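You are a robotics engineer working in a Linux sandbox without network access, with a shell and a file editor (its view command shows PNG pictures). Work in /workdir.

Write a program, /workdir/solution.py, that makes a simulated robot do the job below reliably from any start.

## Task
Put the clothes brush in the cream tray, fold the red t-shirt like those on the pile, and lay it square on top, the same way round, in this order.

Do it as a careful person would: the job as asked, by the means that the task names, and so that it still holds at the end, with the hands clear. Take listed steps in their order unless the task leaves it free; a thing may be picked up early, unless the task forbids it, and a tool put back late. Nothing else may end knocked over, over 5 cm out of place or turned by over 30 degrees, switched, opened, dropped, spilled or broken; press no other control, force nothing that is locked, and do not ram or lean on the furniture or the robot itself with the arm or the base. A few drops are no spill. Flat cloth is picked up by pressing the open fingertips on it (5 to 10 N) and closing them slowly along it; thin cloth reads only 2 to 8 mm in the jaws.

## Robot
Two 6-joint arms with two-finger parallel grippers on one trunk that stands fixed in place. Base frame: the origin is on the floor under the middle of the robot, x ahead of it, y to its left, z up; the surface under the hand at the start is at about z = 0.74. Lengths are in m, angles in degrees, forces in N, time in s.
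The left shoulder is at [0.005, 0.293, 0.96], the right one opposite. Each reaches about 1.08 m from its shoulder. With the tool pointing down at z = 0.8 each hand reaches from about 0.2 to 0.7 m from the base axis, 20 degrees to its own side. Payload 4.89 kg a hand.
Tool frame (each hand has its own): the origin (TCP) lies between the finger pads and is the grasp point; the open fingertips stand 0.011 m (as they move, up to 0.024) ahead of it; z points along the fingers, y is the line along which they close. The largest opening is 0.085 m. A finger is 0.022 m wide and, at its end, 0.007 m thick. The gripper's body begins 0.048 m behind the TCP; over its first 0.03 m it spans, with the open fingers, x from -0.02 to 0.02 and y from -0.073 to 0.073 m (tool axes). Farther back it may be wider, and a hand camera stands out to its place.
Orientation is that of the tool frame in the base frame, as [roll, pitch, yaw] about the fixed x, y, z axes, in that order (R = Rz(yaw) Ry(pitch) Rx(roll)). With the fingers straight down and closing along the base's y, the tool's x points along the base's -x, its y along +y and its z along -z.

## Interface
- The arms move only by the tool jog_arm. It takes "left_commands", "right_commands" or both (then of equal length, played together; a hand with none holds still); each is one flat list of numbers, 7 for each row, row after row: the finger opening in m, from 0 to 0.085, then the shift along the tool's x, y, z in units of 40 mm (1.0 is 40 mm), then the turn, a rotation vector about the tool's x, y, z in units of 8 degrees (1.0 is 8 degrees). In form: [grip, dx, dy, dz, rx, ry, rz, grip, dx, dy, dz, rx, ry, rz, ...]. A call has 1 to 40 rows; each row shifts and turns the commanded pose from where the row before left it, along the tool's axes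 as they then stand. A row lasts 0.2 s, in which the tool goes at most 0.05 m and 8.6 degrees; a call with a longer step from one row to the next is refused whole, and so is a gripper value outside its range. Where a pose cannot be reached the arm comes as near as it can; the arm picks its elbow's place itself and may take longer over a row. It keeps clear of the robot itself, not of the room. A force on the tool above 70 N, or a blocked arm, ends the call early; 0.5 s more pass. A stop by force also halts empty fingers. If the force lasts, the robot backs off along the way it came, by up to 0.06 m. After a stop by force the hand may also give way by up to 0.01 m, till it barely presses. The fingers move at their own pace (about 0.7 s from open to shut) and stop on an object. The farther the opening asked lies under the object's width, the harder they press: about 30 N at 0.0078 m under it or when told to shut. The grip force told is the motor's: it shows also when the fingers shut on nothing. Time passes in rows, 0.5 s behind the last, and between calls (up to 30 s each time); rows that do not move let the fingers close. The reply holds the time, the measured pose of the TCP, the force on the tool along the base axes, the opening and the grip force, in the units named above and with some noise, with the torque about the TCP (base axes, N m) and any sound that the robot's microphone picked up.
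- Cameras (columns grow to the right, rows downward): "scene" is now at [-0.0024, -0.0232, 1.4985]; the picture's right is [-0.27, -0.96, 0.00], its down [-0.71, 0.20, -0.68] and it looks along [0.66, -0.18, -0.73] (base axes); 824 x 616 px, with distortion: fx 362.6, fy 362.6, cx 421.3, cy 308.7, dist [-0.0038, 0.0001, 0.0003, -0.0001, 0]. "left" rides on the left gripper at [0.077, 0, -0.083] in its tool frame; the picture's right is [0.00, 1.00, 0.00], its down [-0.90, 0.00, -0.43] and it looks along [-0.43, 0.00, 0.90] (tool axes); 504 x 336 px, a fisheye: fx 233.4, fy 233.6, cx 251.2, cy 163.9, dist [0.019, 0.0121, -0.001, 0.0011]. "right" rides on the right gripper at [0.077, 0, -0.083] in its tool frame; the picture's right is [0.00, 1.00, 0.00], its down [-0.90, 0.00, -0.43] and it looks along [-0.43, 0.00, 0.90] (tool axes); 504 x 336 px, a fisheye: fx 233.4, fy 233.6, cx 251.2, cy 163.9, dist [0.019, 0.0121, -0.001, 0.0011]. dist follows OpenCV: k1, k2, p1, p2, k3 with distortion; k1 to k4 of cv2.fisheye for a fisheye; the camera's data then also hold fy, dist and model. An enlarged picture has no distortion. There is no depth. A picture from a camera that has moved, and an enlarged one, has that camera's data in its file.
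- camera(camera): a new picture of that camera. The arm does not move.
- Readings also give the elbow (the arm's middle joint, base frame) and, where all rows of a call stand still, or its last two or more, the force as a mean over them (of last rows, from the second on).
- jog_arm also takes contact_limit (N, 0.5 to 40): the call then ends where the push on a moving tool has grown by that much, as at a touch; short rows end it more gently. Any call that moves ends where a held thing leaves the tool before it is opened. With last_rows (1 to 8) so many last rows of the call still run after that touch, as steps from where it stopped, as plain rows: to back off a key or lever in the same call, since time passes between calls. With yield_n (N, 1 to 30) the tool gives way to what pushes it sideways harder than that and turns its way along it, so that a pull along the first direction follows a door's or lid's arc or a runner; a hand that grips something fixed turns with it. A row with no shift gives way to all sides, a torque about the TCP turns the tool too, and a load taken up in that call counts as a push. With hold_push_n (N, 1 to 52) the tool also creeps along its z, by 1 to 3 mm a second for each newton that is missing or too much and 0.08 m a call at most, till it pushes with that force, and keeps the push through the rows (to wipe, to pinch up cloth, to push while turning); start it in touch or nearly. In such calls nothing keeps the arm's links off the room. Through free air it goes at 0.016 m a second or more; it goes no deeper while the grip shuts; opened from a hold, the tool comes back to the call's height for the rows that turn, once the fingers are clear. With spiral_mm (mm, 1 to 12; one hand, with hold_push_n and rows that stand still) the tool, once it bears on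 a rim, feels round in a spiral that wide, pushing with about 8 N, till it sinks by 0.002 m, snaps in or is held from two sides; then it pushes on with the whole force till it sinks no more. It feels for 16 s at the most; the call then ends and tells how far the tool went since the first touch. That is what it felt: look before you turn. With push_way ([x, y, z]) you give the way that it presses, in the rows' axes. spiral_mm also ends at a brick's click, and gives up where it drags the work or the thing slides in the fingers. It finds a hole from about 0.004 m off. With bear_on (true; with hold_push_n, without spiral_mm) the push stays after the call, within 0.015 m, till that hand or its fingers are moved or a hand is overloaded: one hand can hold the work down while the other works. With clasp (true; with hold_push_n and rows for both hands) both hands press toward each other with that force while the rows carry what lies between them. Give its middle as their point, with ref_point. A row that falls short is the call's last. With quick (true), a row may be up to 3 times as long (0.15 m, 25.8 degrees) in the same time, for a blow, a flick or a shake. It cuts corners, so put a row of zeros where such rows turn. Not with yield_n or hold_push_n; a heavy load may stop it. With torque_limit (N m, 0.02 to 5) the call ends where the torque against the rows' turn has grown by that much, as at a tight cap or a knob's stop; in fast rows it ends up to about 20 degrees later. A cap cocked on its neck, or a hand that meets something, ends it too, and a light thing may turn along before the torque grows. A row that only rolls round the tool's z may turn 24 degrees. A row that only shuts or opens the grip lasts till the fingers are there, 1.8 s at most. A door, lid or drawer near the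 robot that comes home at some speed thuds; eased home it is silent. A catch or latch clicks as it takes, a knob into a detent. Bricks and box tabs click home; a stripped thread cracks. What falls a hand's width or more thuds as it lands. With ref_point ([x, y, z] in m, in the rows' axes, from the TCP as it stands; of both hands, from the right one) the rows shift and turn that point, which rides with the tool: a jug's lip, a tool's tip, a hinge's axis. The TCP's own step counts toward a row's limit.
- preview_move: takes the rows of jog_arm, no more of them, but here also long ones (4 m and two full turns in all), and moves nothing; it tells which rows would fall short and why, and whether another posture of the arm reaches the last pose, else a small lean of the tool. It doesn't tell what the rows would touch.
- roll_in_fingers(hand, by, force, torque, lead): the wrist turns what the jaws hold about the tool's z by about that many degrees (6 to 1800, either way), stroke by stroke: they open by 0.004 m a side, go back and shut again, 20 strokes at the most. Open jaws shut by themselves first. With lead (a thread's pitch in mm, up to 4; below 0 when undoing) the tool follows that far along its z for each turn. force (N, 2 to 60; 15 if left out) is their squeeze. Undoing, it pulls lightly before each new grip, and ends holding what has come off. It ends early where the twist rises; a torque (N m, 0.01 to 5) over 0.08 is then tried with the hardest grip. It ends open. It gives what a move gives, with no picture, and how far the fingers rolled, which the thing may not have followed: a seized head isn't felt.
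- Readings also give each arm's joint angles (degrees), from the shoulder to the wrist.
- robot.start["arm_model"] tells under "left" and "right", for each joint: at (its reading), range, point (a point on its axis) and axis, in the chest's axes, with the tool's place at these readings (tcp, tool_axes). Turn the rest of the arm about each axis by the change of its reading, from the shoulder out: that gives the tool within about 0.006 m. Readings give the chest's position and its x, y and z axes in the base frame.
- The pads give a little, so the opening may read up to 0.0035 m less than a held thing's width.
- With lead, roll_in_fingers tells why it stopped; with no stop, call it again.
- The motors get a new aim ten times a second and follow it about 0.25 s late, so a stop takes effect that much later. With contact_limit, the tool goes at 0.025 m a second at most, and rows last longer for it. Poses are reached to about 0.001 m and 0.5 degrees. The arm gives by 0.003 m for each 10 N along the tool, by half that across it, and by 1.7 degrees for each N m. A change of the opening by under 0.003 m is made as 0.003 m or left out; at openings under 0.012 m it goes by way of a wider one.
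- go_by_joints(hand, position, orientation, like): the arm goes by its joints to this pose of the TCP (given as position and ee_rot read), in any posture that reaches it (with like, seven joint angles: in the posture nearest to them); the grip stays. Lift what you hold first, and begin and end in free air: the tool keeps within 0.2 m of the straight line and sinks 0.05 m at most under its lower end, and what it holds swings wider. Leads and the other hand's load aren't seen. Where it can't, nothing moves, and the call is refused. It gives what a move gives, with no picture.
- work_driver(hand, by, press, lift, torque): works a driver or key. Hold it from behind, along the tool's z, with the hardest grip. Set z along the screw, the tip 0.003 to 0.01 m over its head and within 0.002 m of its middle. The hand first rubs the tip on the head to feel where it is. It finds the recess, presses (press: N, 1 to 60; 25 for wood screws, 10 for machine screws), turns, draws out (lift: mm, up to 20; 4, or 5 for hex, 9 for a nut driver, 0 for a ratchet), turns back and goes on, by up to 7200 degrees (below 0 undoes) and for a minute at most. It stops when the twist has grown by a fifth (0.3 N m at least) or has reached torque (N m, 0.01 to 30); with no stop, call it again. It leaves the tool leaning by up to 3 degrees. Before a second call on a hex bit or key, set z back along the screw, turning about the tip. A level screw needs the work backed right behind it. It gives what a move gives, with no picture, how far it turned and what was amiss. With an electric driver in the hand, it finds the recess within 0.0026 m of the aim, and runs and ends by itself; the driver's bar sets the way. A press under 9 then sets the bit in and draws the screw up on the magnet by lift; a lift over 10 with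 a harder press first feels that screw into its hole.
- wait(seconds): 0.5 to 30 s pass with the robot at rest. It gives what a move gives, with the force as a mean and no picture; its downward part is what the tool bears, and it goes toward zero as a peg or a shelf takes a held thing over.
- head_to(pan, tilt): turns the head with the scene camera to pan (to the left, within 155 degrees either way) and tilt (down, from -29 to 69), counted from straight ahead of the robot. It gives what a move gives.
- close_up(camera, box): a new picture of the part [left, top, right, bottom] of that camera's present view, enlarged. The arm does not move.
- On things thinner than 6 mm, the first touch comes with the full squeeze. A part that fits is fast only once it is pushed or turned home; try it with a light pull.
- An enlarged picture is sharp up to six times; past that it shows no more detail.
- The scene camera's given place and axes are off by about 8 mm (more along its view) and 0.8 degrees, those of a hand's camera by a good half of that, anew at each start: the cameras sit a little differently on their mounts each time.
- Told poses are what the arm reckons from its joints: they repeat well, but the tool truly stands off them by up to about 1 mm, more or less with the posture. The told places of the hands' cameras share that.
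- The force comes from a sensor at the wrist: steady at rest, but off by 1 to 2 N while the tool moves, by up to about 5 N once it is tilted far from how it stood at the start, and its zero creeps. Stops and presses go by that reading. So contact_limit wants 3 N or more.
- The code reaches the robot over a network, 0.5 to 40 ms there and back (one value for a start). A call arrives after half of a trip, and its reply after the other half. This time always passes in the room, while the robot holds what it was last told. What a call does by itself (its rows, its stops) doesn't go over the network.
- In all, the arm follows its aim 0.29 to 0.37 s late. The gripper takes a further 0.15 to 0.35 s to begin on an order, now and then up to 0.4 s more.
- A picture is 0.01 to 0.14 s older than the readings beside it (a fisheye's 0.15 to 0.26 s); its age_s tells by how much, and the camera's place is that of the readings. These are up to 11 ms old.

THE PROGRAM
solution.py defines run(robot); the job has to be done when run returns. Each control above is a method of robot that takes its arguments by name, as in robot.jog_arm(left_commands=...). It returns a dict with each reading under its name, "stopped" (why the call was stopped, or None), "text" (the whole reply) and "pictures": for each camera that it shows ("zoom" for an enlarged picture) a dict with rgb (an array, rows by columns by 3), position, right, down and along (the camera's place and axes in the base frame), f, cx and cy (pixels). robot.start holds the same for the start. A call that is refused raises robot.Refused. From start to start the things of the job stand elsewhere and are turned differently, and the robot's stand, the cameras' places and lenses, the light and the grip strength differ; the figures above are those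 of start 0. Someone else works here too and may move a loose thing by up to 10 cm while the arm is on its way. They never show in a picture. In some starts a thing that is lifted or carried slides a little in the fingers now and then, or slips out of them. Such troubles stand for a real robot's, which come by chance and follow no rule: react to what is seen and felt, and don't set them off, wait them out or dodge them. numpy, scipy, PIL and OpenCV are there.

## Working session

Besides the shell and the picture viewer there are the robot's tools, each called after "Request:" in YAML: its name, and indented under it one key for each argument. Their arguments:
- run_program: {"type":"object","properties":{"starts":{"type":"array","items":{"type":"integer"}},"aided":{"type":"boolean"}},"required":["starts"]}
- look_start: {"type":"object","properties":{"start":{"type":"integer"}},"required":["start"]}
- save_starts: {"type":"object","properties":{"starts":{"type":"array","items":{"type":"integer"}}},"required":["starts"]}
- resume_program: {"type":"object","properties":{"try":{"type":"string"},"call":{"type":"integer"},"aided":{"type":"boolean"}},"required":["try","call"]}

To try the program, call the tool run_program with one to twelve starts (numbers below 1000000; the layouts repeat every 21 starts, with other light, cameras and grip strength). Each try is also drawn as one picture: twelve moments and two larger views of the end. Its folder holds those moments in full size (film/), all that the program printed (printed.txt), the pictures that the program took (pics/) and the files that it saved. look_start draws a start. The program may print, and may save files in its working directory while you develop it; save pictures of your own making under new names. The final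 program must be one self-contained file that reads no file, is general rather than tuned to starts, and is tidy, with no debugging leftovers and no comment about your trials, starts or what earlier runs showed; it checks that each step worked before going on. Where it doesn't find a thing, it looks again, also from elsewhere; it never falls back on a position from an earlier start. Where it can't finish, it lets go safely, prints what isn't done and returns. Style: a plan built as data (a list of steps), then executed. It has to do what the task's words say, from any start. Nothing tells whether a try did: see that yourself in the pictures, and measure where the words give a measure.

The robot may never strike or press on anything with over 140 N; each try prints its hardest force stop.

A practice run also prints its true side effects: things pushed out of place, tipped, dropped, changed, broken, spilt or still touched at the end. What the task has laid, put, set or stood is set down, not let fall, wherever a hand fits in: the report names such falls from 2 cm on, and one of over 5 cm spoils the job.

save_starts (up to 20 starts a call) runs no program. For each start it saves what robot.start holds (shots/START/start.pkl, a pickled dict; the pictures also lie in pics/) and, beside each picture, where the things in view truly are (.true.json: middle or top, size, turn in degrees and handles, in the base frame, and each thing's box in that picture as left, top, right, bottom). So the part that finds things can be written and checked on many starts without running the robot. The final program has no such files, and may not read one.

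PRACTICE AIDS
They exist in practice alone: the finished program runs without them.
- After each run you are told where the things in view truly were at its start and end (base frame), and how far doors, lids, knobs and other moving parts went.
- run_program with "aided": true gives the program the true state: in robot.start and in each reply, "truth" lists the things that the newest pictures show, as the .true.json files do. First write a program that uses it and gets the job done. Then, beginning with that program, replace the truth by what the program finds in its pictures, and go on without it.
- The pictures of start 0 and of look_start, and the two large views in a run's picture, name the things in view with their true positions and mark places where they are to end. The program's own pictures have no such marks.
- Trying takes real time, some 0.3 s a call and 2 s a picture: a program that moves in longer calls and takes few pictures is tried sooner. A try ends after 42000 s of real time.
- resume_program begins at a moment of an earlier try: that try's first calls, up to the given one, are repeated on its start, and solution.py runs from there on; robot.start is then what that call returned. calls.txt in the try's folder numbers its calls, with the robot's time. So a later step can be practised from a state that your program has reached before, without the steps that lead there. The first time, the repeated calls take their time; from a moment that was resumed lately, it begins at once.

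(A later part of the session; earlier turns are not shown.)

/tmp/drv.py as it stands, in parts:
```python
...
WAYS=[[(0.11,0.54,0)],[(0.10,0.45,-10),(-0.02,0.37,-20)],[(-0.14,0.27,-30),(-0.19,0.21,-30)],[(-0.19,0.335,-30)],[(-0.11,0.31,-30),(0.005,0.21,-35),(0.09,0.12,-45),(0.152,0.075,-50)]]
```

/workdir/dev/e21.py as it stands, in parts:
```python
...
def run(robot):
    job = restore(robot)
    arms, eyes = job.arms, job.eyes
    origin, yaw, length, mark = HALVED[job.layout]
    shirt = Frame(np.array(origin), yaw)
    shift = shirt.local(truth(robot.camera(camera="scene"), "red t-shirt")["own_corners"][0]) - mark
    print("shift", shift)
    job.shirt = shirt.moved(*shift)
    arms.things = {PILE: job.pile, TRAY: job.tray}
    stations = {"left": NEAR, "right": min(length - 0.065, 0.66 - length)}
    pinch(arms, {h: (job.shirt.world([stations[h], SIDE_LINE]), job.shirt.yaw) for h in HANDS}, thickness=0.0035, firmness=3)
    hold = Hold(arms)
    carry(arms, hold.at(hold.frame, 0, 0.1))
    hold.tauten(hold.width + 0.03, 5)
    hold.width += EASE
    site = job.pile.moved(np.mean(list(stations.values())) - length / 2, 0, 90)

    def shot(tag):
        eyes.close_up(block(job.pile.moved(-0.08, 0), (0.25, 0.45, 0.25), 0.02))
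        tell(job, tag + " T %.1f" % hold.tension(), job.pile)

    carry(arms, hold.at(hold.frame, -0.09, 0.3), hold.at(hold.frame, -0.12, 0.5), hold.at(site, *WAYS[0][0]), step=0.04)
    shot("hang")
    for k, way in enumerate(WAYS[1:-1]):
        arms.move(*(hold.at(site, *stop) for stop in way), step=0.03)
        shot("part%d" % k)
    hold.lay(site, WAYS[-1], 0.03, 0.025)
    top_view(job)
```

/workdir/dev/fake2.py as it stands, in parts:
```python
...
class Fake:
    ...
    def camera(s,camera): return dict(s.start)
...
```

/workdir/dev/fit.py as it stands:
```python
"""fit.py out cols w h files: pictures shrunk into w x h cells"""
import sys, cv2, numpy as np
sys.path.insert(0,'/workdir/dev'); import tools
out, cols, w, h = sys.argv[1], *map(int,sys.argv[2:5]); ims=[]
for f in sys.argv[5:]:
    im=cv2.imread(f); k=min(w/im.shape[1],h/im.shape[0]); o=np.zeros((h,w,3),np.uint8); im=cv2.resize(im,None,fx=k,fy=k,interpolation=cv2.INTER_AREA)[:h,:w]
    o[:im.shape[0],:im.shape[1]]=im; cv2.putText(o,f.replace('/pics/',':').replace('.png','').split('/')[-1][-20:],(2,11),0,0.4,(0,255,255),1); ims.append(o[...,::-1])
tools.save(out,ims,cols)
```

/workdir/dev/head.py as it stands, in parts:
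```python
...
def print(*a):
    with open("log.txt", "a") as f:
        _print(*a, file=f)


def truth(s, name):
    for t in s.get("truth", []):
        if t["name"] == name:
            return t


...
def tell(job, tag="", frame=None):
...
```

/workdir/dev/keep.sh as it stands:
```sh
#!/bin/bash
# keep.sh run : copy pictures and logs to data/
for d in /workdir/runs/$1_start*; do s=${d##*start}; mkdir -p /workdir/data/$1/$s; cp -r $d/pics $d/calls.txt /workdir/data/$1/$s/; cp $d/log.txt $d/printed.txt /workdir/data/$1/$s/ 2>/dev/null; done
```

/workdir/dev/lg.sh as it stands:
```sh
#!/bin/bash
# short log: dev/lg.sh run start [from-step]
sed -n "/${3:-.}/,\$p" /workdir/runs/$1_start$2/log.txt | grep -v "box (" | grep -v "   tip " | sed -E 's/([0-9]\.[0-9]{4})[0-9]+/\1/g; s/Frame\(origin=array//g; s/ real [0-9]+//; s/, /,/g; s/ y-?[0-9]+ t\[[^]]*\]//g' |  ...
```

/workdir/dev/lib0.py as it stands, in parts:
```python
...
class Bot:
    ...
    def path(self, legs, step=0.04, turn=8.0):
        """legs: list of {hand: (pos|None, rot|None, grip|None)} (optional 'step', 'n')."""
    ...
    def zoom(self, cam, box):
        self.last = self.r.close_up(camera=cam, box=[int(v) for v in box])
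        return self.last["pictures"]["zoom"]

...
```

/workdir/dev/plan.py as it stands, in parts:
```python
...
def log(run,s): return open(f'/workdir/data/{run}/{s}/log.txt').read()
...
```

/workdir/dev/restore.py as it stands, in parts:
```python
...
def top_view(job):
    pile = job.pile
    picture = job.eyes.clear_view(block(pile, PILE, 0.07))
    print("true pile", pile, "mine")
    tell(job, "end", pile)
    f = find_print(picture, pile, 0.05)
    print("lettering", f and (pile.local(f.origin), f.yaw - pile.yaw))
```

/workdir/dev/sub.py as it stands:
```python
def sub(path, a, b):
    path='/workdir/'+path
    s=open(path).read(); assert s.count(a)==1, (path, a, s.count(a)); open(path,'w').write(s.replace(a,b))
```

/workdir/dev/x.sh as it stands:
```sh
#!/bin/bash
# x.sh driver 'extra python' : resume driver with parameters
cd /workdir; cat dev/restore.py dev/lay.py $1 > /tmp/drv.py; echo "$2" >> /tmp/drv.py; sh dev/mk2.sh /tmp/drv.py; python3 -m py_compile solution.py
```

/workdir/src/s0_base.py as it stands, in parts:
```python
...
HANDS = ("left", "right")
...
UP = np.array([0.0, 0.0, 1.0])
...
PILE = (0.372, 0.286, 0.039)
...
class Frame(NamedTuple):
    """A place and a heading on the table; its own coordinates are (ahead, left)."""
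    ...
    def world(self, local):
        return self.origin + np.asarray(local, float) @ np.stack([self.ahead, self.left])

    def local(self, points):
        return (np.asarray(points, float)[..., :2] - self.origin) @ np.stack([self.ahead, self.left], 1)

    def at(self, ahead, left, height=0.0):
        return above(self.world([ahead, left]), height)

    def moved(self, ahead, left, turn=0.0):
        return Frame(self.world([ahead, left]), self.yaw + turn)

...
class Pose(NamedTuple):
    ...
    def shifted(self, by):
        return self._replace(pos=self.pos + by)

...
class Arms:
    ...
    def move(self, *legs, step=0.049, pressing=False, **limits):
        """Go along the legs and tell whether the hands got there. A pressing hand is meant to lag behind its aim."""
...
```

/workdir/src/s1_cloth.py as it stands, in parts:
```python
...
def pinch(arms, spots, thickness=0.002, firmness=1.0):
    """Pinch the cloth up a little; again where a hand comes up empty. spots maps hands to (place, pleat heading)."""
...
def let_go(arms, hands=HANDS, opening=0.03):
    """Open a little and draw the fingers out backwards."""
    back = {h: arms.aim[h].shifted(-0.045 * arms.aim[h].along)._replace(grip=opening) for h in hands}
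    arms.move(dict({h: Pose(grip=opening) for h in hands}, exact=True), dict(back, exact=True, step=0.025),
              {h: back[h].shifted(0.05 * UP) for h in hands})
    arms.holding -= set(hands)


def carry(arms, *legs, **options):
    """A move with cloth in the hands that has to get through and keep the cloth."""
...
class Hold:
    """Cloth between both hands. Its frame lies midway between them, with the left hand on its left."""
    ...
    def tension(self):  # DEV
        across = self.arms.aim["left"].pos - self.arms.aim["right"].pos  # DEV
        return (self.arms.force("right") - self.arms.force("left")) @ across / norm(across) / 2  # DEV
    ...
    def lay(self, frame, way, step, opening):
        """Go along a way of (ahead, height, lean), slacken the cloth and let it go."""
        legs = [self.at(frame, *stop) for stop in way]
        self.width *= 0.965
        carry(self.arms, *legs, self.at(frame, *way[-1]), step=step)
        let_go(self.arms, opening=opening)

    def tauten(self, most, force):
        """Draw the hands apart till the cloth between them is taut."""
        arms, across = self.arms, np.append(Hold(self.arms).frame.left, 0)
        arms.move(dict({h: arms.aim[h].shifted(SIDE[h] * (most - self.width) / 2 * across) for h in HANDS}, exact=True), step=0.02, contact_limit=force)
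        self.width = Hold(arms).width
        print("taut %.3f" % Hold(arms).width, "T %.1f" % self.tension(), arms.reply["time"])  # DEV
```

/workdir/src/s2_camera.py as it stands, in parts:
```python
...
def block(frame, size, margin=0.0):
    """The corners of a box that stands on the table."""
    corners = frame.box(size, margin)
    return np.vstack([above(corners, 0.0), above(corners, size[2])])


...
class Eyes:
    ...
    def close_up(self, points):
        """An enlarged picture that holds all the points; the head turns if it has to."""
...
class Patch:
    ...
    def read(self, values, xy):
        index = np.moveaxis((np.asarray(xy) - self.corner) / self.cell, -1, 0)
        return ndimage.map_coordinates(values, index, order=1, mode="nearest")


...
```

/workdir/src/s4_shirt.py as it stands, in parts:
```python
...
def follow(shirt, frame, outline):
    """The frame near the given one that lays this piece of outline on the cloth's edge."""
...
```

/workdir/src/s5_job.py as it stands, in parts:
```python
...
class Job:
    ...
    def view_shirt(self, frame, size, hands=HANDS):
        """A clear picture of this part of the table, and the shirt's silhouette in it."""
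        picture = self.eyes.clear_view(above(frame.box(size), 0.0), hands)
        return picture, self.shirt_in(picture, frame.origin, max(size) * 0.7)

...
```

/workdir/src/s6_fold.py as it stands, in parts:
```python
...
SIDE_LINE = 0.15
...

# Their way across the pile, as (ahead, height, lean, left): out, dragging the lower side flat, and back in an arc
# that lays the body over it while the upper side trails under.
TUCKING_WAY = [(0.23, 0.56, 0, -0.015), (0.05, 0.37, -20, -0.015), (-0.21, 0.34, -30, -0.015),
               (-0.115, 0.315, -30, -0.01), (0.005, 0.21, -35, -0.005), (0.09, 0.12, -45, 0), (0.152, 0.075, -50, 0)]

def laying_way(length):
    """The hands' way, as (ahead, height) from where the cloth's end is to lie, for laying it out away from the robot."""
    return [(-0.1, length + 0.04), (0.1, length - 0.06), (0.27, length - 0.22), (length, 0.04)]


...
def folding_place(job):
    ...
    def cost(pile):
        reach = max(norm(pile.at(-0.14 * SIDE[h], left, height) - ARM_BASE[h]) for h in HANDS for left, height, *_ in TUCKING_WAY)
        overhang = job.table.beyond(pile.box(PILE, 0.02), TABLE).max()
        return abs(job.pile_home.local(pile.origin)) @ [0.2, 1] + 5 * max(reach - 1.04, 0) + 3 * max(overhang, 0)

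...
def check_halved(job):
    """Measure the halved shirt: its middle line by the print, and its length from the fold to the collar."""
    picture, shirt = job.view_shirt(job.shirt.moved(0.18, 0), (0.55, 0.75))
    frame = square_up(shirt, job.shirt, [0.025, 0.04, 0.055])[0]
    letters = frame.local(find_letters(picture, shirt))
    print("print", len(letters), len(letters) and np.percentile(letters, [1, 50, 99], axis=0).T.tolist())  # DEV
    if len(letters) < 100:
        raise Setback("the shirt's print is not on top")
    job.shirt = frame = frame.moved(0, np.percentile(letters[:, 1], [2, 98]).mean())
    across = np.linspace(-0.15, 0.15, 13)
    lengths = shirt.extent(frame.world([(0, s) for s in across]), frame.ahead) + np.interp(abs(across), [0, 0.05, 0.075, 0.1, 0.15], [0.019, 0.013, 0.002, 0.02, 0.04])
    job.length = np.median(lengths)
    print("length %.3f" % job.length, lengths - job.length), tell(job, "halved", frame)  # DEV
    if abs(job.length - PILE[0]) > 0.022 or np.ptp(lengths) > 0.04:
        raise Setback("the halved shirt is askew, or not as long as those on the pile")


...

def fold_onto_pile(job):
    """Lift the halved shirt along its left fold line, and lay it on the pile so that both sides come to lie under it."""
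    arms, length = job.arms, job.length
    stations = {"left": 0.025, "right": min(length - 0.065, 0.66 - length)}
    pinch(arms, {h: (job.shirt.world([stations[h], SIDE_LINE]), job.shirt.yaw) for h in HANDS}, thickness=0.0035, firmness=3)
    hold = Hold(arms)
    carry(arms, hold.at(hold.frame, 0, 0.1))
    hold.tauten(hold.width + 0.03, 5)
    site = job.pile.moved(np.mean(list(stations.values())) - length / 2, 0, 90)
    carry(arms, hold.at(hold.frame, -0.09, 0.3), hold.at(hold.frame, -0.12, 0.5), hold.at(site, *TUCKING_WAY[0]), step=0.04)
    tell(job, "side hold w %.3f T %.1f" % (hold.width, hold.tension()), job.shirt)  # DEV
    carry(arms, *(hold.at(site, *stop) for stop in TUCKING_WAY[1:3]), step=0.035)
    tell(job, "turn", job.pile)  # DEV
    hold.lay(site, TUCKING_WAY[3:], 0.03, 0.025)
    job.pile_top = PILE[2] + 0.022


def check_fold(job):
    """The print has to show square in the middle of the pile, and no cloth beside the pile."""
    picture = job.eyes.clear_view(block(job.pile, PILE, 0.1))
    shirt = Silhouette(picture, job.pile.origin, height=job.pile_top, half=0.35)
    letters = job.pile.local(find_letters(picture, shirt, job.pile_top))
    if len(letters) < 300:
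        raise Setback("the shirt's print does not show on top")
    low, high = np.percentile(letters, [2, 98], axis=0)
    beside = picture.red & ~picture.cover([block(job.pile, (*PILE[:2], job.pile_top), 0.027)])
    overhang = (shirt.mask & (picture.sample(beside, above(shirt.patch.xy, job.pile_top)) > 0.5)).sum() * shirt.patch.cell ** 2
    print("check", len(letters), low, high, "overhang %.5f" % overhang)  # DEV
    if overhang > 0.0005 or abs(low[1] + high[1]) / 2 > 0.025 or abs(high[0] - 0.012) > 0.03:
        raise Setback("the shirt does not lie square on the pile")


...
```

```bash
cd /workdir; sh dev/keep.sh 028; sh dev/keep.sh 029; for a in "028 6" "029 3"; do W=230 sh dev/lg.sh $a | sed -E 's/\| l .*//'; done; ls data/028/6/pics/*zoom.png data/029/3/pics/*zoom.png | tr '\n' ' '; python3 dev/fit.py /tmp/m.png 5 280 260 data/028/6/pics/*zoom.png data/029/3/pics/*zoom.png
```

```text
restored 6 ([ 0.921,-0.166]),yaw=-6.0) ([ 0.722,-0.296]),yaw=-7.0) set()
shift [0.    0.001]
pinch {'left': (-4,30,'z 0.0015',6.8,0.004,27.8),'right': (-4,30,'z 0.0015',5.3,0.0068,8.4)} 221.7
   lifted {'left': (0.004,27.7),'right': (0.0068,7.5)}
taut 0.288 T 4.4 225.0
hang T 3.8 t 229.3 
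     truth [[0.123,0.114,0.457],[0.1,0.121,0.13],[0.022,0.089,0.057],[0.044,0.143,0.34],[0.18,0.107,0.392]] 0.1 1.278 [[0.173,0.121],[-0.168,0.147],[-0.145,0.004],[0.196,0.093]]
part0 T 4.8 t 231.8 
     truth [[0.124,-0.031,0.286],[0.095,0.118,0.041],[0.028,0.098,0.051],[0.043,0.006,0.168],[0.176,-0.046,0.222]] 0.14 1.109 [[-0.094,0.101],[-0.176,-0.043],[0.193,-0.062],[0.093,0.128]]
part1 T 5.4 t 234.4 
     truth [[0.124,-0.193,0.131],[0.101,0.067,0.058],[0.028,0.096,0.05],[0.043,-0.099,0.052],[0.177,-0.169,0.075]] 0.3 0.948 [[-0.095,0.101],[-0.177,-0.216],[0.196,-0.218],[0.077,0.108]]
part2 T 3.8 t 236.2 
     truth [[0.124,-0.202,0.252],[0.098,-0.041,0.055],[0.026,0.055,0.047],[0.042,-0.164,0.134],[0.175,-0.21,0.189]] 0.22 1.076 [[-0.111,0.001],[-0.172,-0.223],[0.196,-0.226],[0.025,0.068]]
true pile ([ 0.722,-0.296]),yaw=-7.0) mine
end t 245.7 
     truth [[0.125,0.073,0.051],[0.095,-0.008,0.041],[0.025,0.056,0.045],[0.05,-0.01,0.051],[0.176,0.005,0.041]] 0.29 0.842 [[-0.172,0.142],[-0.158,-0.113],[0.149,-0.141],[0.164,0.149]]
   print 987 [ 0.72  -0.283] [0.025 0.038] -13.1
lettering (array([-0.003, 0.012]),-8.7629)
restored 3 ([ 0.792,-0.253]),yaw=-1.5) ([ 0.647,-0.501]),yaw=-7.5) set()
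shift [0.005 0.022]
pinch {'left': (-3,0,'z 0.0015',6.5,0.0068,19.8),'right': (-3,0,'z 0.0015',6.0,0.0064,13.9)} 235.5
   lifted {'left': (0.0068,20.5),'right': (0.0064,14.2)}
taut 0.274 T 3.6 239.1
hang T 4.9 t 244.1 
     truth [[0.093,0.105,0.475],[0.048,0.061,0.114],[0.037,0.041,0.054],[0.022,0.143,0.346],[0.176,0.097,0.4]] 0.11 1.281 [[0.184,0.101],[-0.192,0.097],[-0.152,-0.034],[0.185,0.069]]
part0 T 2.9 t 246.9 
     truth [[0.087,-0.033,0.305],[0.04,0.095,0.07],[0.031,0.104,0.04],[0.016,0.005,0.177],[0.166,-0.055,0.224]] 0.14 1.116 [[-0.157,0.072],[-0.182,-0.065],[0.183,-0.072],[0.066,0.105]]
STOPPED 249.6 None ['left hand out of reach,approached as far as the arm can: row 5 (row 5: joint 3 at its end (1 is at the shoulder); short by 0.01 m and 1.0 degrees)']
part1 T 2.9 t 249.6 
     truth [[0.086,-0.137,0.222],[0.034,-0.003,0.041],[0.034,0.078,0.051],[0.011,-0.104,0.094],[0.163,-0.152,0.141]] 0.19 1.041 [[-0.167,0.013],[-0.174,-0.163],[0.185,-0.165],[0.034,0.078]]
STOPPED 250.7 None ['left hand out of reach,approached as far as the arm can: row 1 (row 1: joint 3 at its end (1 is at the shoulder); short by 0.022 m and 1.0 degrees)']
part2 T 3.3 t 250.7 
     truth [[0.087,-0.152,0.234],[0.038,-0.007,0.038],[0.031,0.071,0.052],[0.02,-0.111,0.104],[0.166,-0.169,0.154]] 0.18 1.042 [[-0.162,0.001],[-0.175,-0.164],[0.187,-0.183],[0.031,0.071]]
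true pile ([ 0.647,-0.501]),yaw=-7.5) mine
end t 259.6 
     truth [[0.084,0.09,0.057],[0.037,-0.009,0.029],[0.035,0.068,0.04],[0.02,-0.019,0.015],[0.159,0.019,0.003]] 0.27 0.81 [[-0.186,0.145],[-0.186,-0.097],[0.148,-0.113],[0.157,0.144]]
   print 866 [ 0.627 -0.488] [0.024 0.035] -22.6
lettering (array([-0.021, 0.011]),-17.7947)
data/028/6/pics/153_zoom.png data/028/6/pics/166_zoom.png data/028/6/pics/169_zoom.png data/028/6/pics/172_zoom.png data/028/6/pics/175_zoom.png data/028/6/pics/180_zoom.png data/029/3/pics/162_zoom.png data/029/3/pics/175_zoom.png data/029/3/pics/178_zoom.png data/029/3/pics/181_zoom.png data/029/3/pics/184_zoom.png data/029/3/pics/189_zoom.png 
```

View /tmp/m.png

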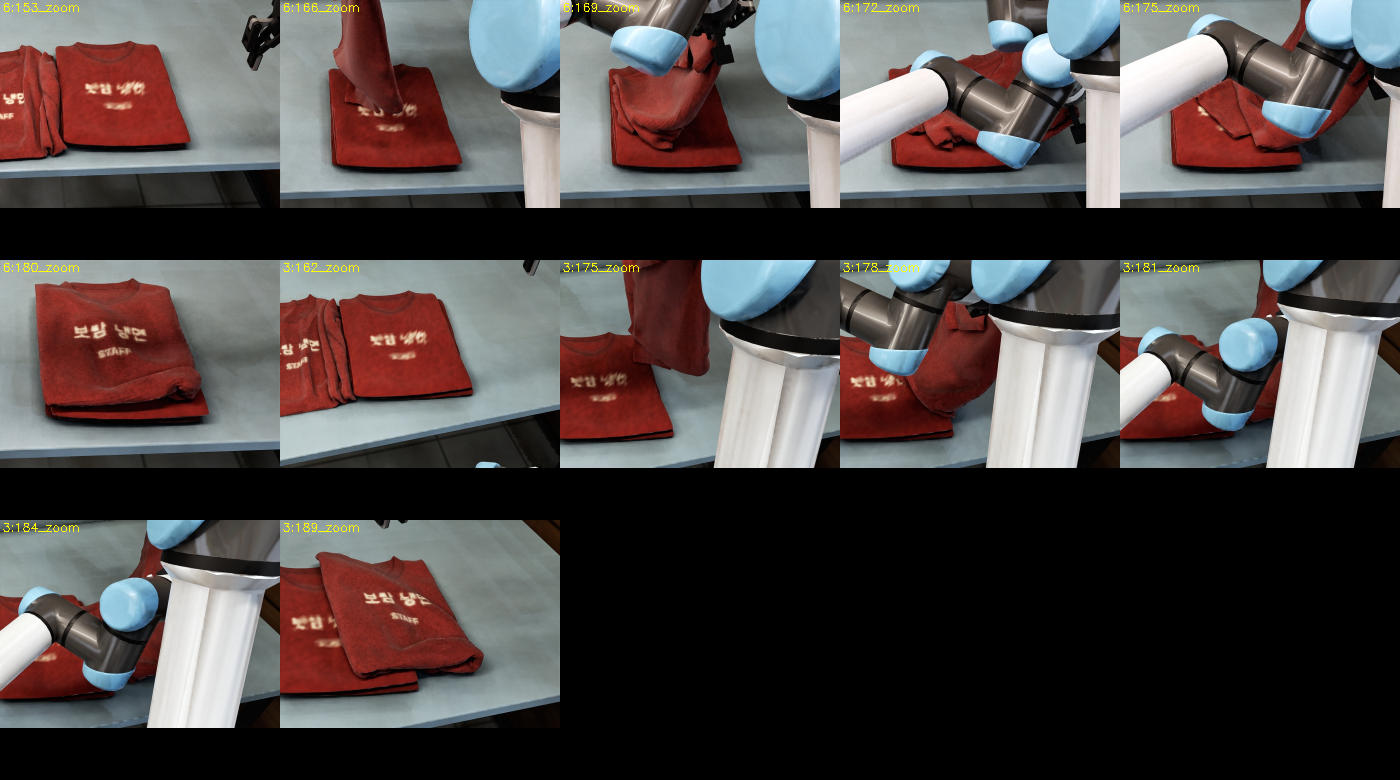

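```bash
cd /workdir && python3 - <<'E'
s=open('dev/e21.py').read()
a=s.index("    def shot(tag):")
s=s[:a].replace("    arms.things =","    job.pile = {3: Frame(np.array([0.645, -0.337]), -8.0)}.get(job.layout, job.pile)\n    arms.things =")+'''    def at(ahead, height, lean=0, left=0, roll=0):
        leg = hold.at(site, ahead, height, lean, left + 0.39 * np.sin(np.radians(roll)))
        leg["right"] = leg["right"].shifted(hold.width * (np.sin(np.radians(roll)) * UP + (1 - np.cos(np.radians(roll))) * np.append(site.left, 0)))
        return leg

    def shot(tag, picture=True, high=0.08):
        if picture:
            eyes.close_up(block(job.pile.moved(0, 0.3 * (high > 0.1)), (0.372, 0.286, high), 0.04))
        t = truth(robot.camera(camera="scene"), "red t-shirt") or truth(robot.camera(camera="left"), "red t-shirt")
        if t:
            print(tag, "T %.1f" % hold.tension(), "own", job.pile.local(t["own_corners"] + [t["neck"]]).round(2).tolist(), "hull", job.pile.local(t["corners"]).round(3).tolist(), t["top_z"])

    carry(arms, hold.at(hold.frame, -0.09, 0.3), hold.at(hold.frame, -0.12, 0.5), step=0.04)
    for k, (name, (step, out, back)) in enumerate(WAYS.items()):
        if k:
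            arms.move(*(at(*stop) for stop in [(0.05, 0.21, -30), (-0.05, 0.32, -30), (0.0, 0.46, -20), (0.1, 0.55, 0)]), step=0.045)
        arms.move(at(*out[0]), step=0.04)
        shot(name + " hang", HANG, 0.4)
        arms.move(*(at(*stop) for stop in out[1:]), step=step)
        shot(name + " turn", False)
        arms.move(*(at(*stop) for stop in back), step=0.03)
        shot(name + " end")
    hold.width *= 0.965
    arms.move(at(*back[-1]))
    let_go(arms, opening=0.025)
    top_view(job)


ARC = [(-0.11, 0.31, -30), (0.005, 0.21, -35), (0.09, 0.12, -45), (0.152, 0.075, -50)]
NEAR, EASE, HANG = 0.025, 0, False
'''
open('dev/e22.py','w').write(s)
E
sh dev/x.sh dev/e22.py 'HANG=True
WAYS={"V1":(0.035,[(0.42,0.54),(0.28,0.41,-10),(-0.02,0.385,-20),(-0.19,0.335,-30)],ARC),
"V2":(0.035,[(0.42,0.54,0,0,15),(0.28,0.40,-10,0,15),(-0.02,0.375,-20,0,15),(-0.19,0.335,-30)],ARC),
"V3":(0.035,[(0.42,0.54,0,0.1),(0.28,0.41,-10,0.1),(0.1,0.40,-15,0.1),(-0.02,0.385,-20,0.03),(-0.19,0.335,-30,-0.01)],ARC),
"V4":(0.035,[(0.23,0.56,0,0,15),(0.05,0.365,-20,0,15),(-0.08,0.345,-25,0,15),(-0.19,0.335,-30)],ARC)}'
```

```text
(no output)
```

Request:
resume_program:
  try: "027_start6"
  call: 125
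  aided: true

```text
start 6: the program ran to its end; ended at 295 s after 51 calls; force stops 0; side effects: staff pile was pushed out of place; picture: runs/030_start6/film.png
truly, at the start (base frame, m): clothes brush middle [0.698, -0.329, 0.794], turned -87.0 degrees; staff tray top [0.748, 0.369, 0.744], turned -96.0 degrees; red t-shirt middle [0.818, 0.013, 0.781], its own corners (two of the hem, then the upper outer ends) [[0.721, 0.118, 0.742], [0.827, 0.029, 0.741], [0.705, -0.012, 0.743], [0.796, 0.116, 0.741]], the middle of its top edge [0.936, -0.064, 0.749], 13% lying open; cream tray middle [0.748, 0.369, 0.751], turned -96.0 degrees; folded red t-shirt middle [0.728, -0.401, 0.769], turned -98.0 degrees; folded red t-shirt middle [0.744, -0.414, 0.749], turned -101.0 degrees
truly, at the end (base frame, m): clothes brush middle [0.752, 0.372, 0.759], turned -96.0 degrees; staff tray top [0.748, 0.369, 0.744], turned -96.0 degrees; red t-shirt middle [0.69, -0.293, 0.793], its own corners (two of the hem, then the upper outer ends) [[0.834, -0.264, 0.783], [0.692, -0.288, 0.785], [0.737, -0.239, 0.78], [0.759, -0.343, 0.794]], the middle of its top edge [0.901, -0.314, 0.781], 31% lying open; folded red t-shirt middle [0.722, -0.296, 0.769], turned -97.0 degrees; cream tray middle [0.748, 0.369, 0.751], turned -96.0 degrees; folded red t-shirt middle [0.74, -0.3, 0.749], turned -100.0 degrees
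```

```bash
cd /workdir; sh dev/keep.sh 030; W=230 sh dev/lg.sh 030 6 taut | sed -E 's/\| l .*//'; python3 dev/fit.py /tmp/m.png 5 280 250 $(ls data/030/6/pics/*zoom.png | tail -n +2)
```

```text
taut 0.286 T 4.0 225.8
V1 hang T 7.5 own [[0.14,0.45],[0.11,0.53],[0.07,0.46],[0.05,0.48],[0.19,0.44]] hull [[0.107,0.537],[-0.167,0.459],[-0.123,0.374],[0.205,0.425]] 1.295
V1 turn T 4.7 own [[0.12,-0.2],[0.09,-0.05],[0.03,0.05],[0.04,-0.17],[0.17,-0.21]] hull [[0.008,0.072],[-0.176,-0.076],[-0.161,-0.225],[0.192,-0.233]] 1.079
V1 end T 5.0 own [[0.13,0.08],[0.09,-0.02],[0.03,0.05],[0.04,-0.03],[0.17,0.01]] hull [[-0.177,0.144],[-0.186,-0.12],[0.149,-0.14],[0.166,0.139]] 0.83
V2 hang T 3.7 own [[0.03,0.46],[0.06,0.53],[0.02,0.49],[-0.02,0.47],[0.08,0.48]] hull [[0.107,0.519],[-0.263,0.457],[-0.28,0.42],[0.092,0.447]] 1.358
V2 turn T 4.0 own [[0.13,-0.2],[0.06,-0.01],[0.02,0.07],[0.04,-0.16],[0.18,-0.2]] hull [[-0.002,0.082],[-0.199,-0.066],[-0.169,-0.225],[0.198,-0.224]] 1.074
V2 end T 4.2 own [[0.13,0.07],[0.06,-0.01],[0.02,0.07],[0.05,-0.03],[0.18,0.01]] hull [[0.167,0.139],[-0.174,0.141],[-0.197,-0.126],[0.158,-0.127]] 0.825
V3 hang T 4.2 own [[0.03,0.45],[-0.02,0.52],[-0.06,0.5],[-0.05,0.45],[0.08,0.45]] hull [[0.098,0.453],[-0.277,0.452],[-0.259,0.389],[0.1,0.438]] 1.28
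V3 turn T 4.1 own [[0.14,-0.2],[0.07,-0.02],[0.02,0.06],[0.05,-0.17],[0.18,-0.2]] hull [[-0.001,0.076],[-0.197,-0.077],[-0.148,-0.228],[0.207,-0.226]] 1.075
V3 end T 4.1 own [[0.13,0.06],[0.07,-0.01],[0.02,0.06],[0.05,-0.02],[0.18,0.01]] hull [[0.168,0.141],[-0.172,0.14],[-0.191,-0.133],[0.162,-0.127]] 0.826
V4 hang T 5.1 own [[0.02,0.26],[-0.04,0.34],[0.02,0.26],[-0.03,0.26],[0.08,0.24]] hull [[0.117,0.263],[-0.264,0.276],[-0.196,0.141],[0.092,0.218]] 1.37
V4 turn T 4.9 own [[0.11,-0.18],[-0.03,0.0],[0.01,0.06],[0.04,-0.16],[0.18,-0.2]] hull [[0.018,0.049],[-0.102,0.04],[-0.17,-0.221],[0.202,-0.22]] 1.075
V4 end T 4.0 own [[0.11,0.05],[-0.03,0.0],[0.01,0.06],[0.04,-0.04],[0.18,0.0]] hull [[0.166,0.141],[-0.175,0.14],[-0.207,-0.127],[0.165,-0.118]] 0.843
true pile ([ 0.722,-0.296]),yaw=-7.0) mine
end t 295.1 
     truth [[0.107,0.045,0.043],[-0.031,0.004,0.045],[0.008,0.058,0.04],[0.042,-0.042,0.054],[0.18,0.004,0.041]] 0.31 0.842 [[0.162,0.151],[-0.173,0.14],[-0.207,-0.128],[0.165,-0.118]]
   print 911 [ 0.723 -0.283] [0.025 0.041] -0.6
lettering (array([-0.001, 0.013]),3.7184)
```

View /tmp/m.png

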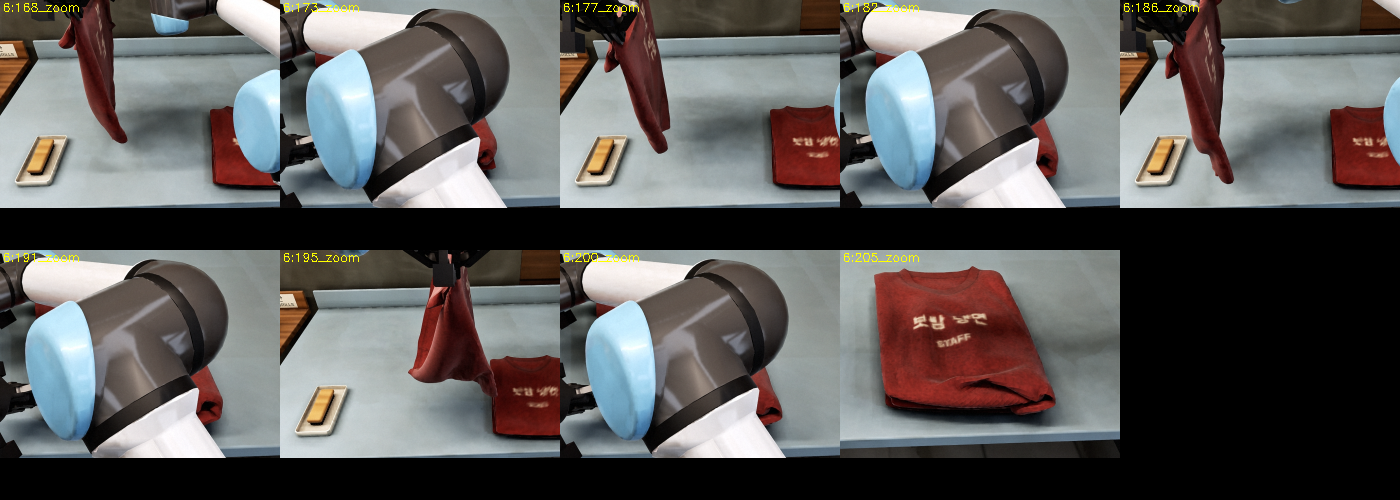

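```bash
cd /workdir && python3 - <<'E'
import sys; sys.path.insert(0,'dev')
from sub import sub
s=open('src/s6_fold.py').read()
a=s.index("# Their way across the pile"); b=s.index("def laying_way")
s=s[:a]+'''# Their way across the pile: out, drawing the shirt's lower side flat over the pile's edge, and back in an arc
# that lays the body on it while the upper side trails under.
WAY_OUT = [(0.38, 0.55, 0), (0.27, 0.41, -10), (-0.02, 0.385, -20), (-0.19, 0.345, -30)]
WAY_BACK = [(-0.12, 0.335, -30), (-0.03, 0.3, -30), (0.05, 0.22, -35), (0.09, 0.12, -45), (0.152, 0.075, -50)]


'''+s[b:]
s=s.replace("for left, height, *_ in TUCKING_WAY)","for left, height, _ in WAY_OUT[1:] + WAY_BACK)")
a=s.index("def fold_onto_pile"); b=s.index("def check_fold")
s=s[:a]+'''def tuck_onto_pile(job, shirt, line, thickness):
    """Lift the shirt along a line left of its middle, and lay it on the pile so that both sides come to lie under it."""
    arms, length, short = job.arms, job.length, SIDE_LINE - line
    stations = {"left": 0.025, "right": min(length - 0.065, 0.66 - length)}
    pinch(arms, {h: (shirt.world([stations[h], line]), shirt.yaw) for h in HANDS}, thickness, firmness=3)
    job.pile_top = PILE[2]
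    hold = Hold(arms)
    carry(arms, hold.at(hold.frame, 0, thickness + 0.1))
    hold.tauten(hold.width + 0.03, 5)
    site = job.pile.moved(np.mean(list(stations.values())) - length / 2, 0, 90)
    out = [hold.at(site, ahead, height - short, *more) for ahead, height, *more in WAY_OUT]
    carry(arms, hold.at(hold.frame, -0.09, 0.3), hold.at(hold.frame, -0.1, 0.48), out[0], step=0.04)
    tell(job, "side hold w %.3f T %.1f" % (hold.width, hold.tension()), job.pile)  # DEV
    carry(arms, *out[1:], step=0.035)
    tell(job, "turn", job.pile)  # DEV
    hinge = np.array([-PILE[1] / 2, PILE[2] + 0.03])
    hold.lay(site, [(*(hinge + (stop[:2] - hinge) * (1 - short / PILE[1])), *stop[2:]) for stop in WAY_BACK], 0.03, 0.025)
    job.pile_top = PILE[2] + 0.022


def fold_onto_pile(job):
    """The pile may have shoved the halved shirt along, so its left side is found again first."""
    shirt = job.view_shirt(job.shirt.moved(0.18, 0.2), (0.5, 0.55))[1]
    tuck_onto_pile(job, follow(shirt, job.shirt, job.left_outline), SIDE_LINE, 0.0035)


def lay_again(job):
    tuck_onto_pile(job, job.pile.moved(0.005 - job.length / 2, 0), SIDE_LINE - 0.04, PILE[2] + 0.008)


'''+s[b:]
s=s.replace('''    job.length = np.median(lengths)
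''','''    job.length = np.median(lengths)
    outline = frame.local(shirt.patch.xy[abs(shirt.depths) < 0.0012])
    job.left_outline = outline[outline[:, 1] > 0.12]
''')
open('src/s6_fold.py','w').write(s)
s=open('dev/e22.py').read()
a=s.index("    stations = ")
s=s[:a]+'''    job.length = length
    for k, ways in enumerate(WAYS):
        WAY_OUT[:], WAY_BACK[:] = ways
        lay_again(job) if k else tuck_onto_pile(job, job.shirt, SIDE_LINE, 0.0035)
        top_view(job)


OUT, BACK = list(WAY_OUT), list(WAY_BACK)
'''
open('dev/e23.py','w').write(s)
E
cat > dev/res.sh <<'E'
#!/bin/bash
# res.sh run start [run start ..] : log + rectified packets of resumed experiments
cd /workdir; i=0
while [ -n "$1" ]; do sh dev/keep.sh $1; W=200 sh dev/lg.sh $1 $2 pinch | sed -E 's/\| l .*//' | grep -v "^true pile\|   print\|lifted\|^end\|^turn" | sed -E 's/ +truth \[\[[^]]*\],(\[[^]]*\]),.*\]\] ([0-9.]+ [0-9.]+ )/  \1 \2/'
python3 dev/plan.py $1 $(ls data/$1/$2/pics/*zoom.png | tail -n +2 | xargs -n1 basename | cut -c1-3 | sed "s/^/$2:/"); i=$((i+1)); cp /tmp/m.png /tmp/r$i.png; F="$F /tmp/r$i.png"; shift 2; done
python3 - $F <<'P'
import sys,cv2,numpy as np
im=np.hstack([cv2.imread(f) for f in sys.argv[1:]]); cv2.imwrite('/tmp/m.png',cv2.resize(im,None,fx=0.85,fy=0.85,interpolation=cv2.INTER_AREA))
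P
E
sh dev/x.sh dev/e23.py 'WAYS=[(OUT,BACK)]*2'
```

```text
(no output)
```

Request:
resume_program:
  try: "027_start6"
  call: 125
  aided: true

```text
start 6: the program ran to its end; ended at 272 s after 34 calls; force stops 0; side effects: staff pile was pushed out of place; picture: runs/031_start6/film.png
truly, at the start (base frame, m): clothes brush middle [0.698, -0.329, 0.794], turned -87.0 degrees; staff tray top [0.748, 0.369, 0.744], turned -96.0 degrees; red t-shirt middle [0.818, 0.013, 0.781], its own corners (two of the hem, then the upper outer ends) [[0.721, 0.118, 0.742], [0.827, 0.029, 0.741], [0.705, -0.012, 0.743], [0.796, 0.116, 0.741]], the middle of its top edge [0.936, -0.064, 0.749], 13% lying open; cream tray middle [0.748, 0.369, 0.751], turned -96.0 degrees; folded red t-shirt middle [0.728, -0.401, 0.769], turned -98.0 degrees; folded red t-shirt middle [0.744, -0.414, 0.749], turned -101.0 degrees
truly, at the end (base frame, m): clothes brush middle [0.752, 0.372, 0.759], turned -96.0 degrees; staff tray top [0.748, 0.369, 0.744], turned -96.0 degrees; red t-shirt middle [0.692, -0.317, 0.793], its own corners (two of the hem, then the upper outer ends) [[0.823, -0.318, 0.785], [0.765, -0.32, 0.785], [0.756, -0.26, 0.781], [0.739, -0.413, 0.786]], the middle of its top edge [0.895, -0.316, 0.781], 28% lying open; folded red t-shirt middle [0.722, -0.296, 0.769], turned -97.0 degrees; folded red t-shirt middle [0.74, -0.3, 0.749], turned -100.0 degrees; cream tray middle [0.748, 0.369, 0.751], turned -96.0 degrees
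```

Request:
resume_program:
  try: "027_start3"
  call: 132
  aided: true

```text
start 3: the program ran to its end; ended at 291 s after 38 calls; force stops 0; side effects: staff pile was pushed out of place; picture: runs/032_start3/film.png
truly, at the start (base frame, m): clothes brush middle [0.614, -0.428, 0.794], turned -87.0 degrees; staff tray top [0.578, 0.265, 0.744], turned -92.0 degrees; red t-shirt middle [0.72, -0.159, 0.781], its own corners (two of the hem, then the upper outer ends) [[0.579, -0.14, 0.742], [0.717, -0.141, 0.741], [0.649, -0.25, 0.743], [0.638, -0.094, 0.741]], the middle of its top edge [0.86, -0.144, 0.749], 13% lying open; folded red t-shirt middle [0.646, -0.5, 0.769], turned -98.0 degrees; cream tray middle [0.578, 0.265, 0.751], turned -92.0 degrees; folded red t-shirt middle [0.661, -0.514, 0.749], turned -100.0 degrees
truly, at the end (base frame, m): clothes brush middle [0.575, 0.268, 0.759], turned -91.0 degrees; staff tray top [0.578, 0.265, 0.744], turned -92.0 degrees; red t-shirt middle [0.595, -0.348, 0.79], its own corners (two of the hem, then the upper outer ends) [[0.736, -0.283, 0.798], [0.641, -0.379, 0.784], [0.647, -0.32, 0.78], [0.665, -0.371, 0.784]], the middle of its top edge [0.781, -0.352, 0.781], 30% lying open; cream tray middle [0.578, 0.265, 0.751], turned -92.0 degrees; folded red t-shirt middle [0.645, -0.337, 0.769], turned -98.0 degrees
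```

```bash
sh /workdir/dev/res.sh 031 6 032 3
```

```text
pinch {'left': (-4,30,'z 0.0015',6.9,0.006,6.2),'right': (-4,30,'z 0.0015',5.6,0.0064,12.1)} 221.4
taut 0.289 T 2.9 224.8
side hold w 0.289 T 3.7 t 228.7 
  [0.118,0.473,0.16] 0.09 1.301 [[0.111,0.485],[-0.164,0.417],[-0.129,0.329],[0.213,0.39]]
  [0.104,-0.047,0.061] 0.21 1.085 [[0.022,0.063],[-0.184,-0.06],[-0.167,-0.221],[0.199,-0.233]]
  [0.101,-0.03,0.041] 0.31 0.819 [[0.164,0.15],[-0.169,0.139],[-0.174,-0.142],[0.161,-0.14]]
lettering (array([0.002,0.   ]),10.5729)
pinch {'left': (-7,0,'z 0.0450',5.5,0.0076,22.9),'right': (-7,0,'z 0.0450',6.0,0.0068,9.3)} 249.2
taut 0.282 T 2.9 252.5
side hold w 0.282 T 6.2 t 257.4 
  [0.057,0.518,0.181] 0.11 1.267 [[0.208,0.414],[-0.164,0.409],[-0.142,0.337],[0.192,0.372]]
  [0.045,-0.021,0.055] 0.2 1.046 [[0.008,0.056],[-0.198,-0.093],[-0.17,-0.231],[0.185,-0.208]]
  [0.046,-0.019,0.045] 0.28 0.834 [[0.174,0.112],[-0.181,0.1],[-0.195,-0.137],[0.153,-0.144]]
lettering (array([0.005,0.005]),1.2952)
pinch {'left': (-3,0,'z 0.0021',8.1,0.008,13.4),'right': (-3,0,'z 0.0005',7.4,0.0072,9.4)} 238.4
taut 0.276 T 3.8 241.9
side hold w 0.276 T 5.2 t 245.5 
  [0.062,0.436,0.126] 0.07 1.294 [[-0.183,0.419],[-0.196,0.374],[0.182,0.36],[0.197,0.403]]
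  [0.024,-0.023,0.054] 0.22 1.086 [[-0.003,0.059],[-0.214,-0.102],[-0.192,-0.232],[0.182,-0.241]]
  [0.024,-0.02,0.044] 0.32 0.816 [[-0.194,0.14],[-0.212,-0.142],[0.138,-0.145],[0.156,0.142]]
lettering (array([-0.017, 0.003]),5.1176)
pinch {'left': (-8,0,'z 0.0430',6.2,0.0112,28.2),'right': (-8,0,'z 0.0431',6.2,0.0108,28.5)} 268.0
taut 0.266 T 4.8 271.2
side hold w 0.266 T 4.3 t 276.3 
  [0.041,0.437,0.119] 0.07 1.259 [[0.186,0.387],[-0.198,0.393],[-0.195,0.341],[0.182,0.379]]
  [0.001,-0.042,0.046] 0.2 1.047 [[-0.023,0.031],[-0.227,-0.146],[-0.188,-0.248],[0.176,-0.22]]
  [0.002,-0.042,0.044] 0.3 0.82 [[-0.201,0.104],[-0.227,-0.165],[0.127,-0.151],[0.152,0.115]]
lettering (array([-0.023,-0.007]),0.2616)Traceback (most recent call last):
  File "/workdir/dev/plan.py", line 24, in <module>
    s,n=a.split(':'); ims.append(view(pic(run,s,n),true_pile(run,s),tag=a))
                                      ~~~^^^^^^^^^
  File "/workdir/dev/plan.py", line 10, in pic
    d=tools.load(glob.glob(f'/workdir/data/{run}/{s}/pics/{n}*.png')[0]); return Picture(d,mount(run,s) if d['position'][2]>1.45 and abs(d['position'][0])<0.1 else np.zeros(6))
                                                                                           ~~~~~^^^^^^^
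  File "/workdir/dev/plan.py", line 8, in mount
    def mount(run,s): return np.array(eval(re.search(r'^mount (\[.*?\])',log(run,s),re.M)[1]))
                                           ~~~~~~~~~~~~~~~~~~~~~~~~~~~~~~~~~~~~~~~~~~~~~~^^^
TypeError: 'NoneType' object is not subscriptable
Traceback (most recent call last):
  File "/workdir/dev/plan.py", line 24, in <module>
    s,n=a.split(':'); ims.append(view(pic(run,s,n),true_pile(run,s),tag=a))
                                      ~~~^^^^^^^^^
  File "/workdir/dev/plan.py", line 10, in pic
    d=tools.load(glob.glob(f'/workdir/data/{run}/{s}/pics/{n}*.png')[0]); return Picture(d,mount(run,s) if d['position'][2]>1.45 and abs(d['position'][0])<0.1 else np.zeros(6))
                                                                                           ~~~~~^^^^^^^
  File "/workdir/dev/plan.py", line 8, in mount
    def mount(run,s): return np.array(eval(re.search(r'^mount (\[.*?\])',log(run,s),re.M)[1]))
                                           ~~~~~~~~~~~~~~~~~~~~~~~~~~~~~~~~~~~~~~~~~~~~~~^^^
TypeError: 'NoneType' object is not subscriptable
```

View /tmp/m.png

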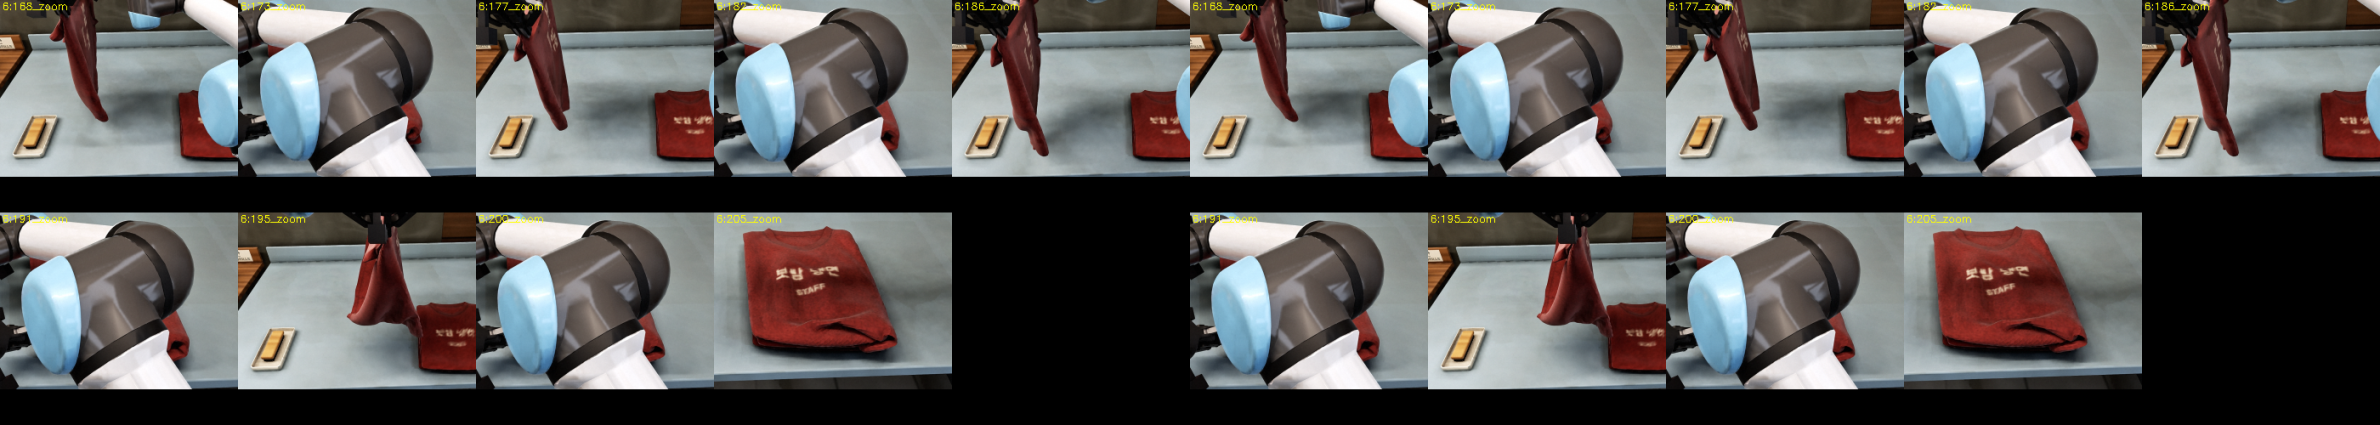

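```bash
cd /workdir; python3 - <<'E'
import sys; sys.path.insert(0,'dev')
from sub import sub
sub('dev/plan.py',"log(run,s),re.M)[1]))\ndef pic","log(run,s) if '\\nmount' in log(run,s) else log('027',s),re.M)[1]))\ndef pic")
sub('dev/res.sh',"cd /workdir; i=0","cd /workdir; i=0; rm -f /tmp/m.png /tmp/r?.png")
E
sh dev/res.sh 031 6 032 3 >/dev/null; grep shift data/032/3/log.txt
```

```text
shift [0.005 0.022]
```

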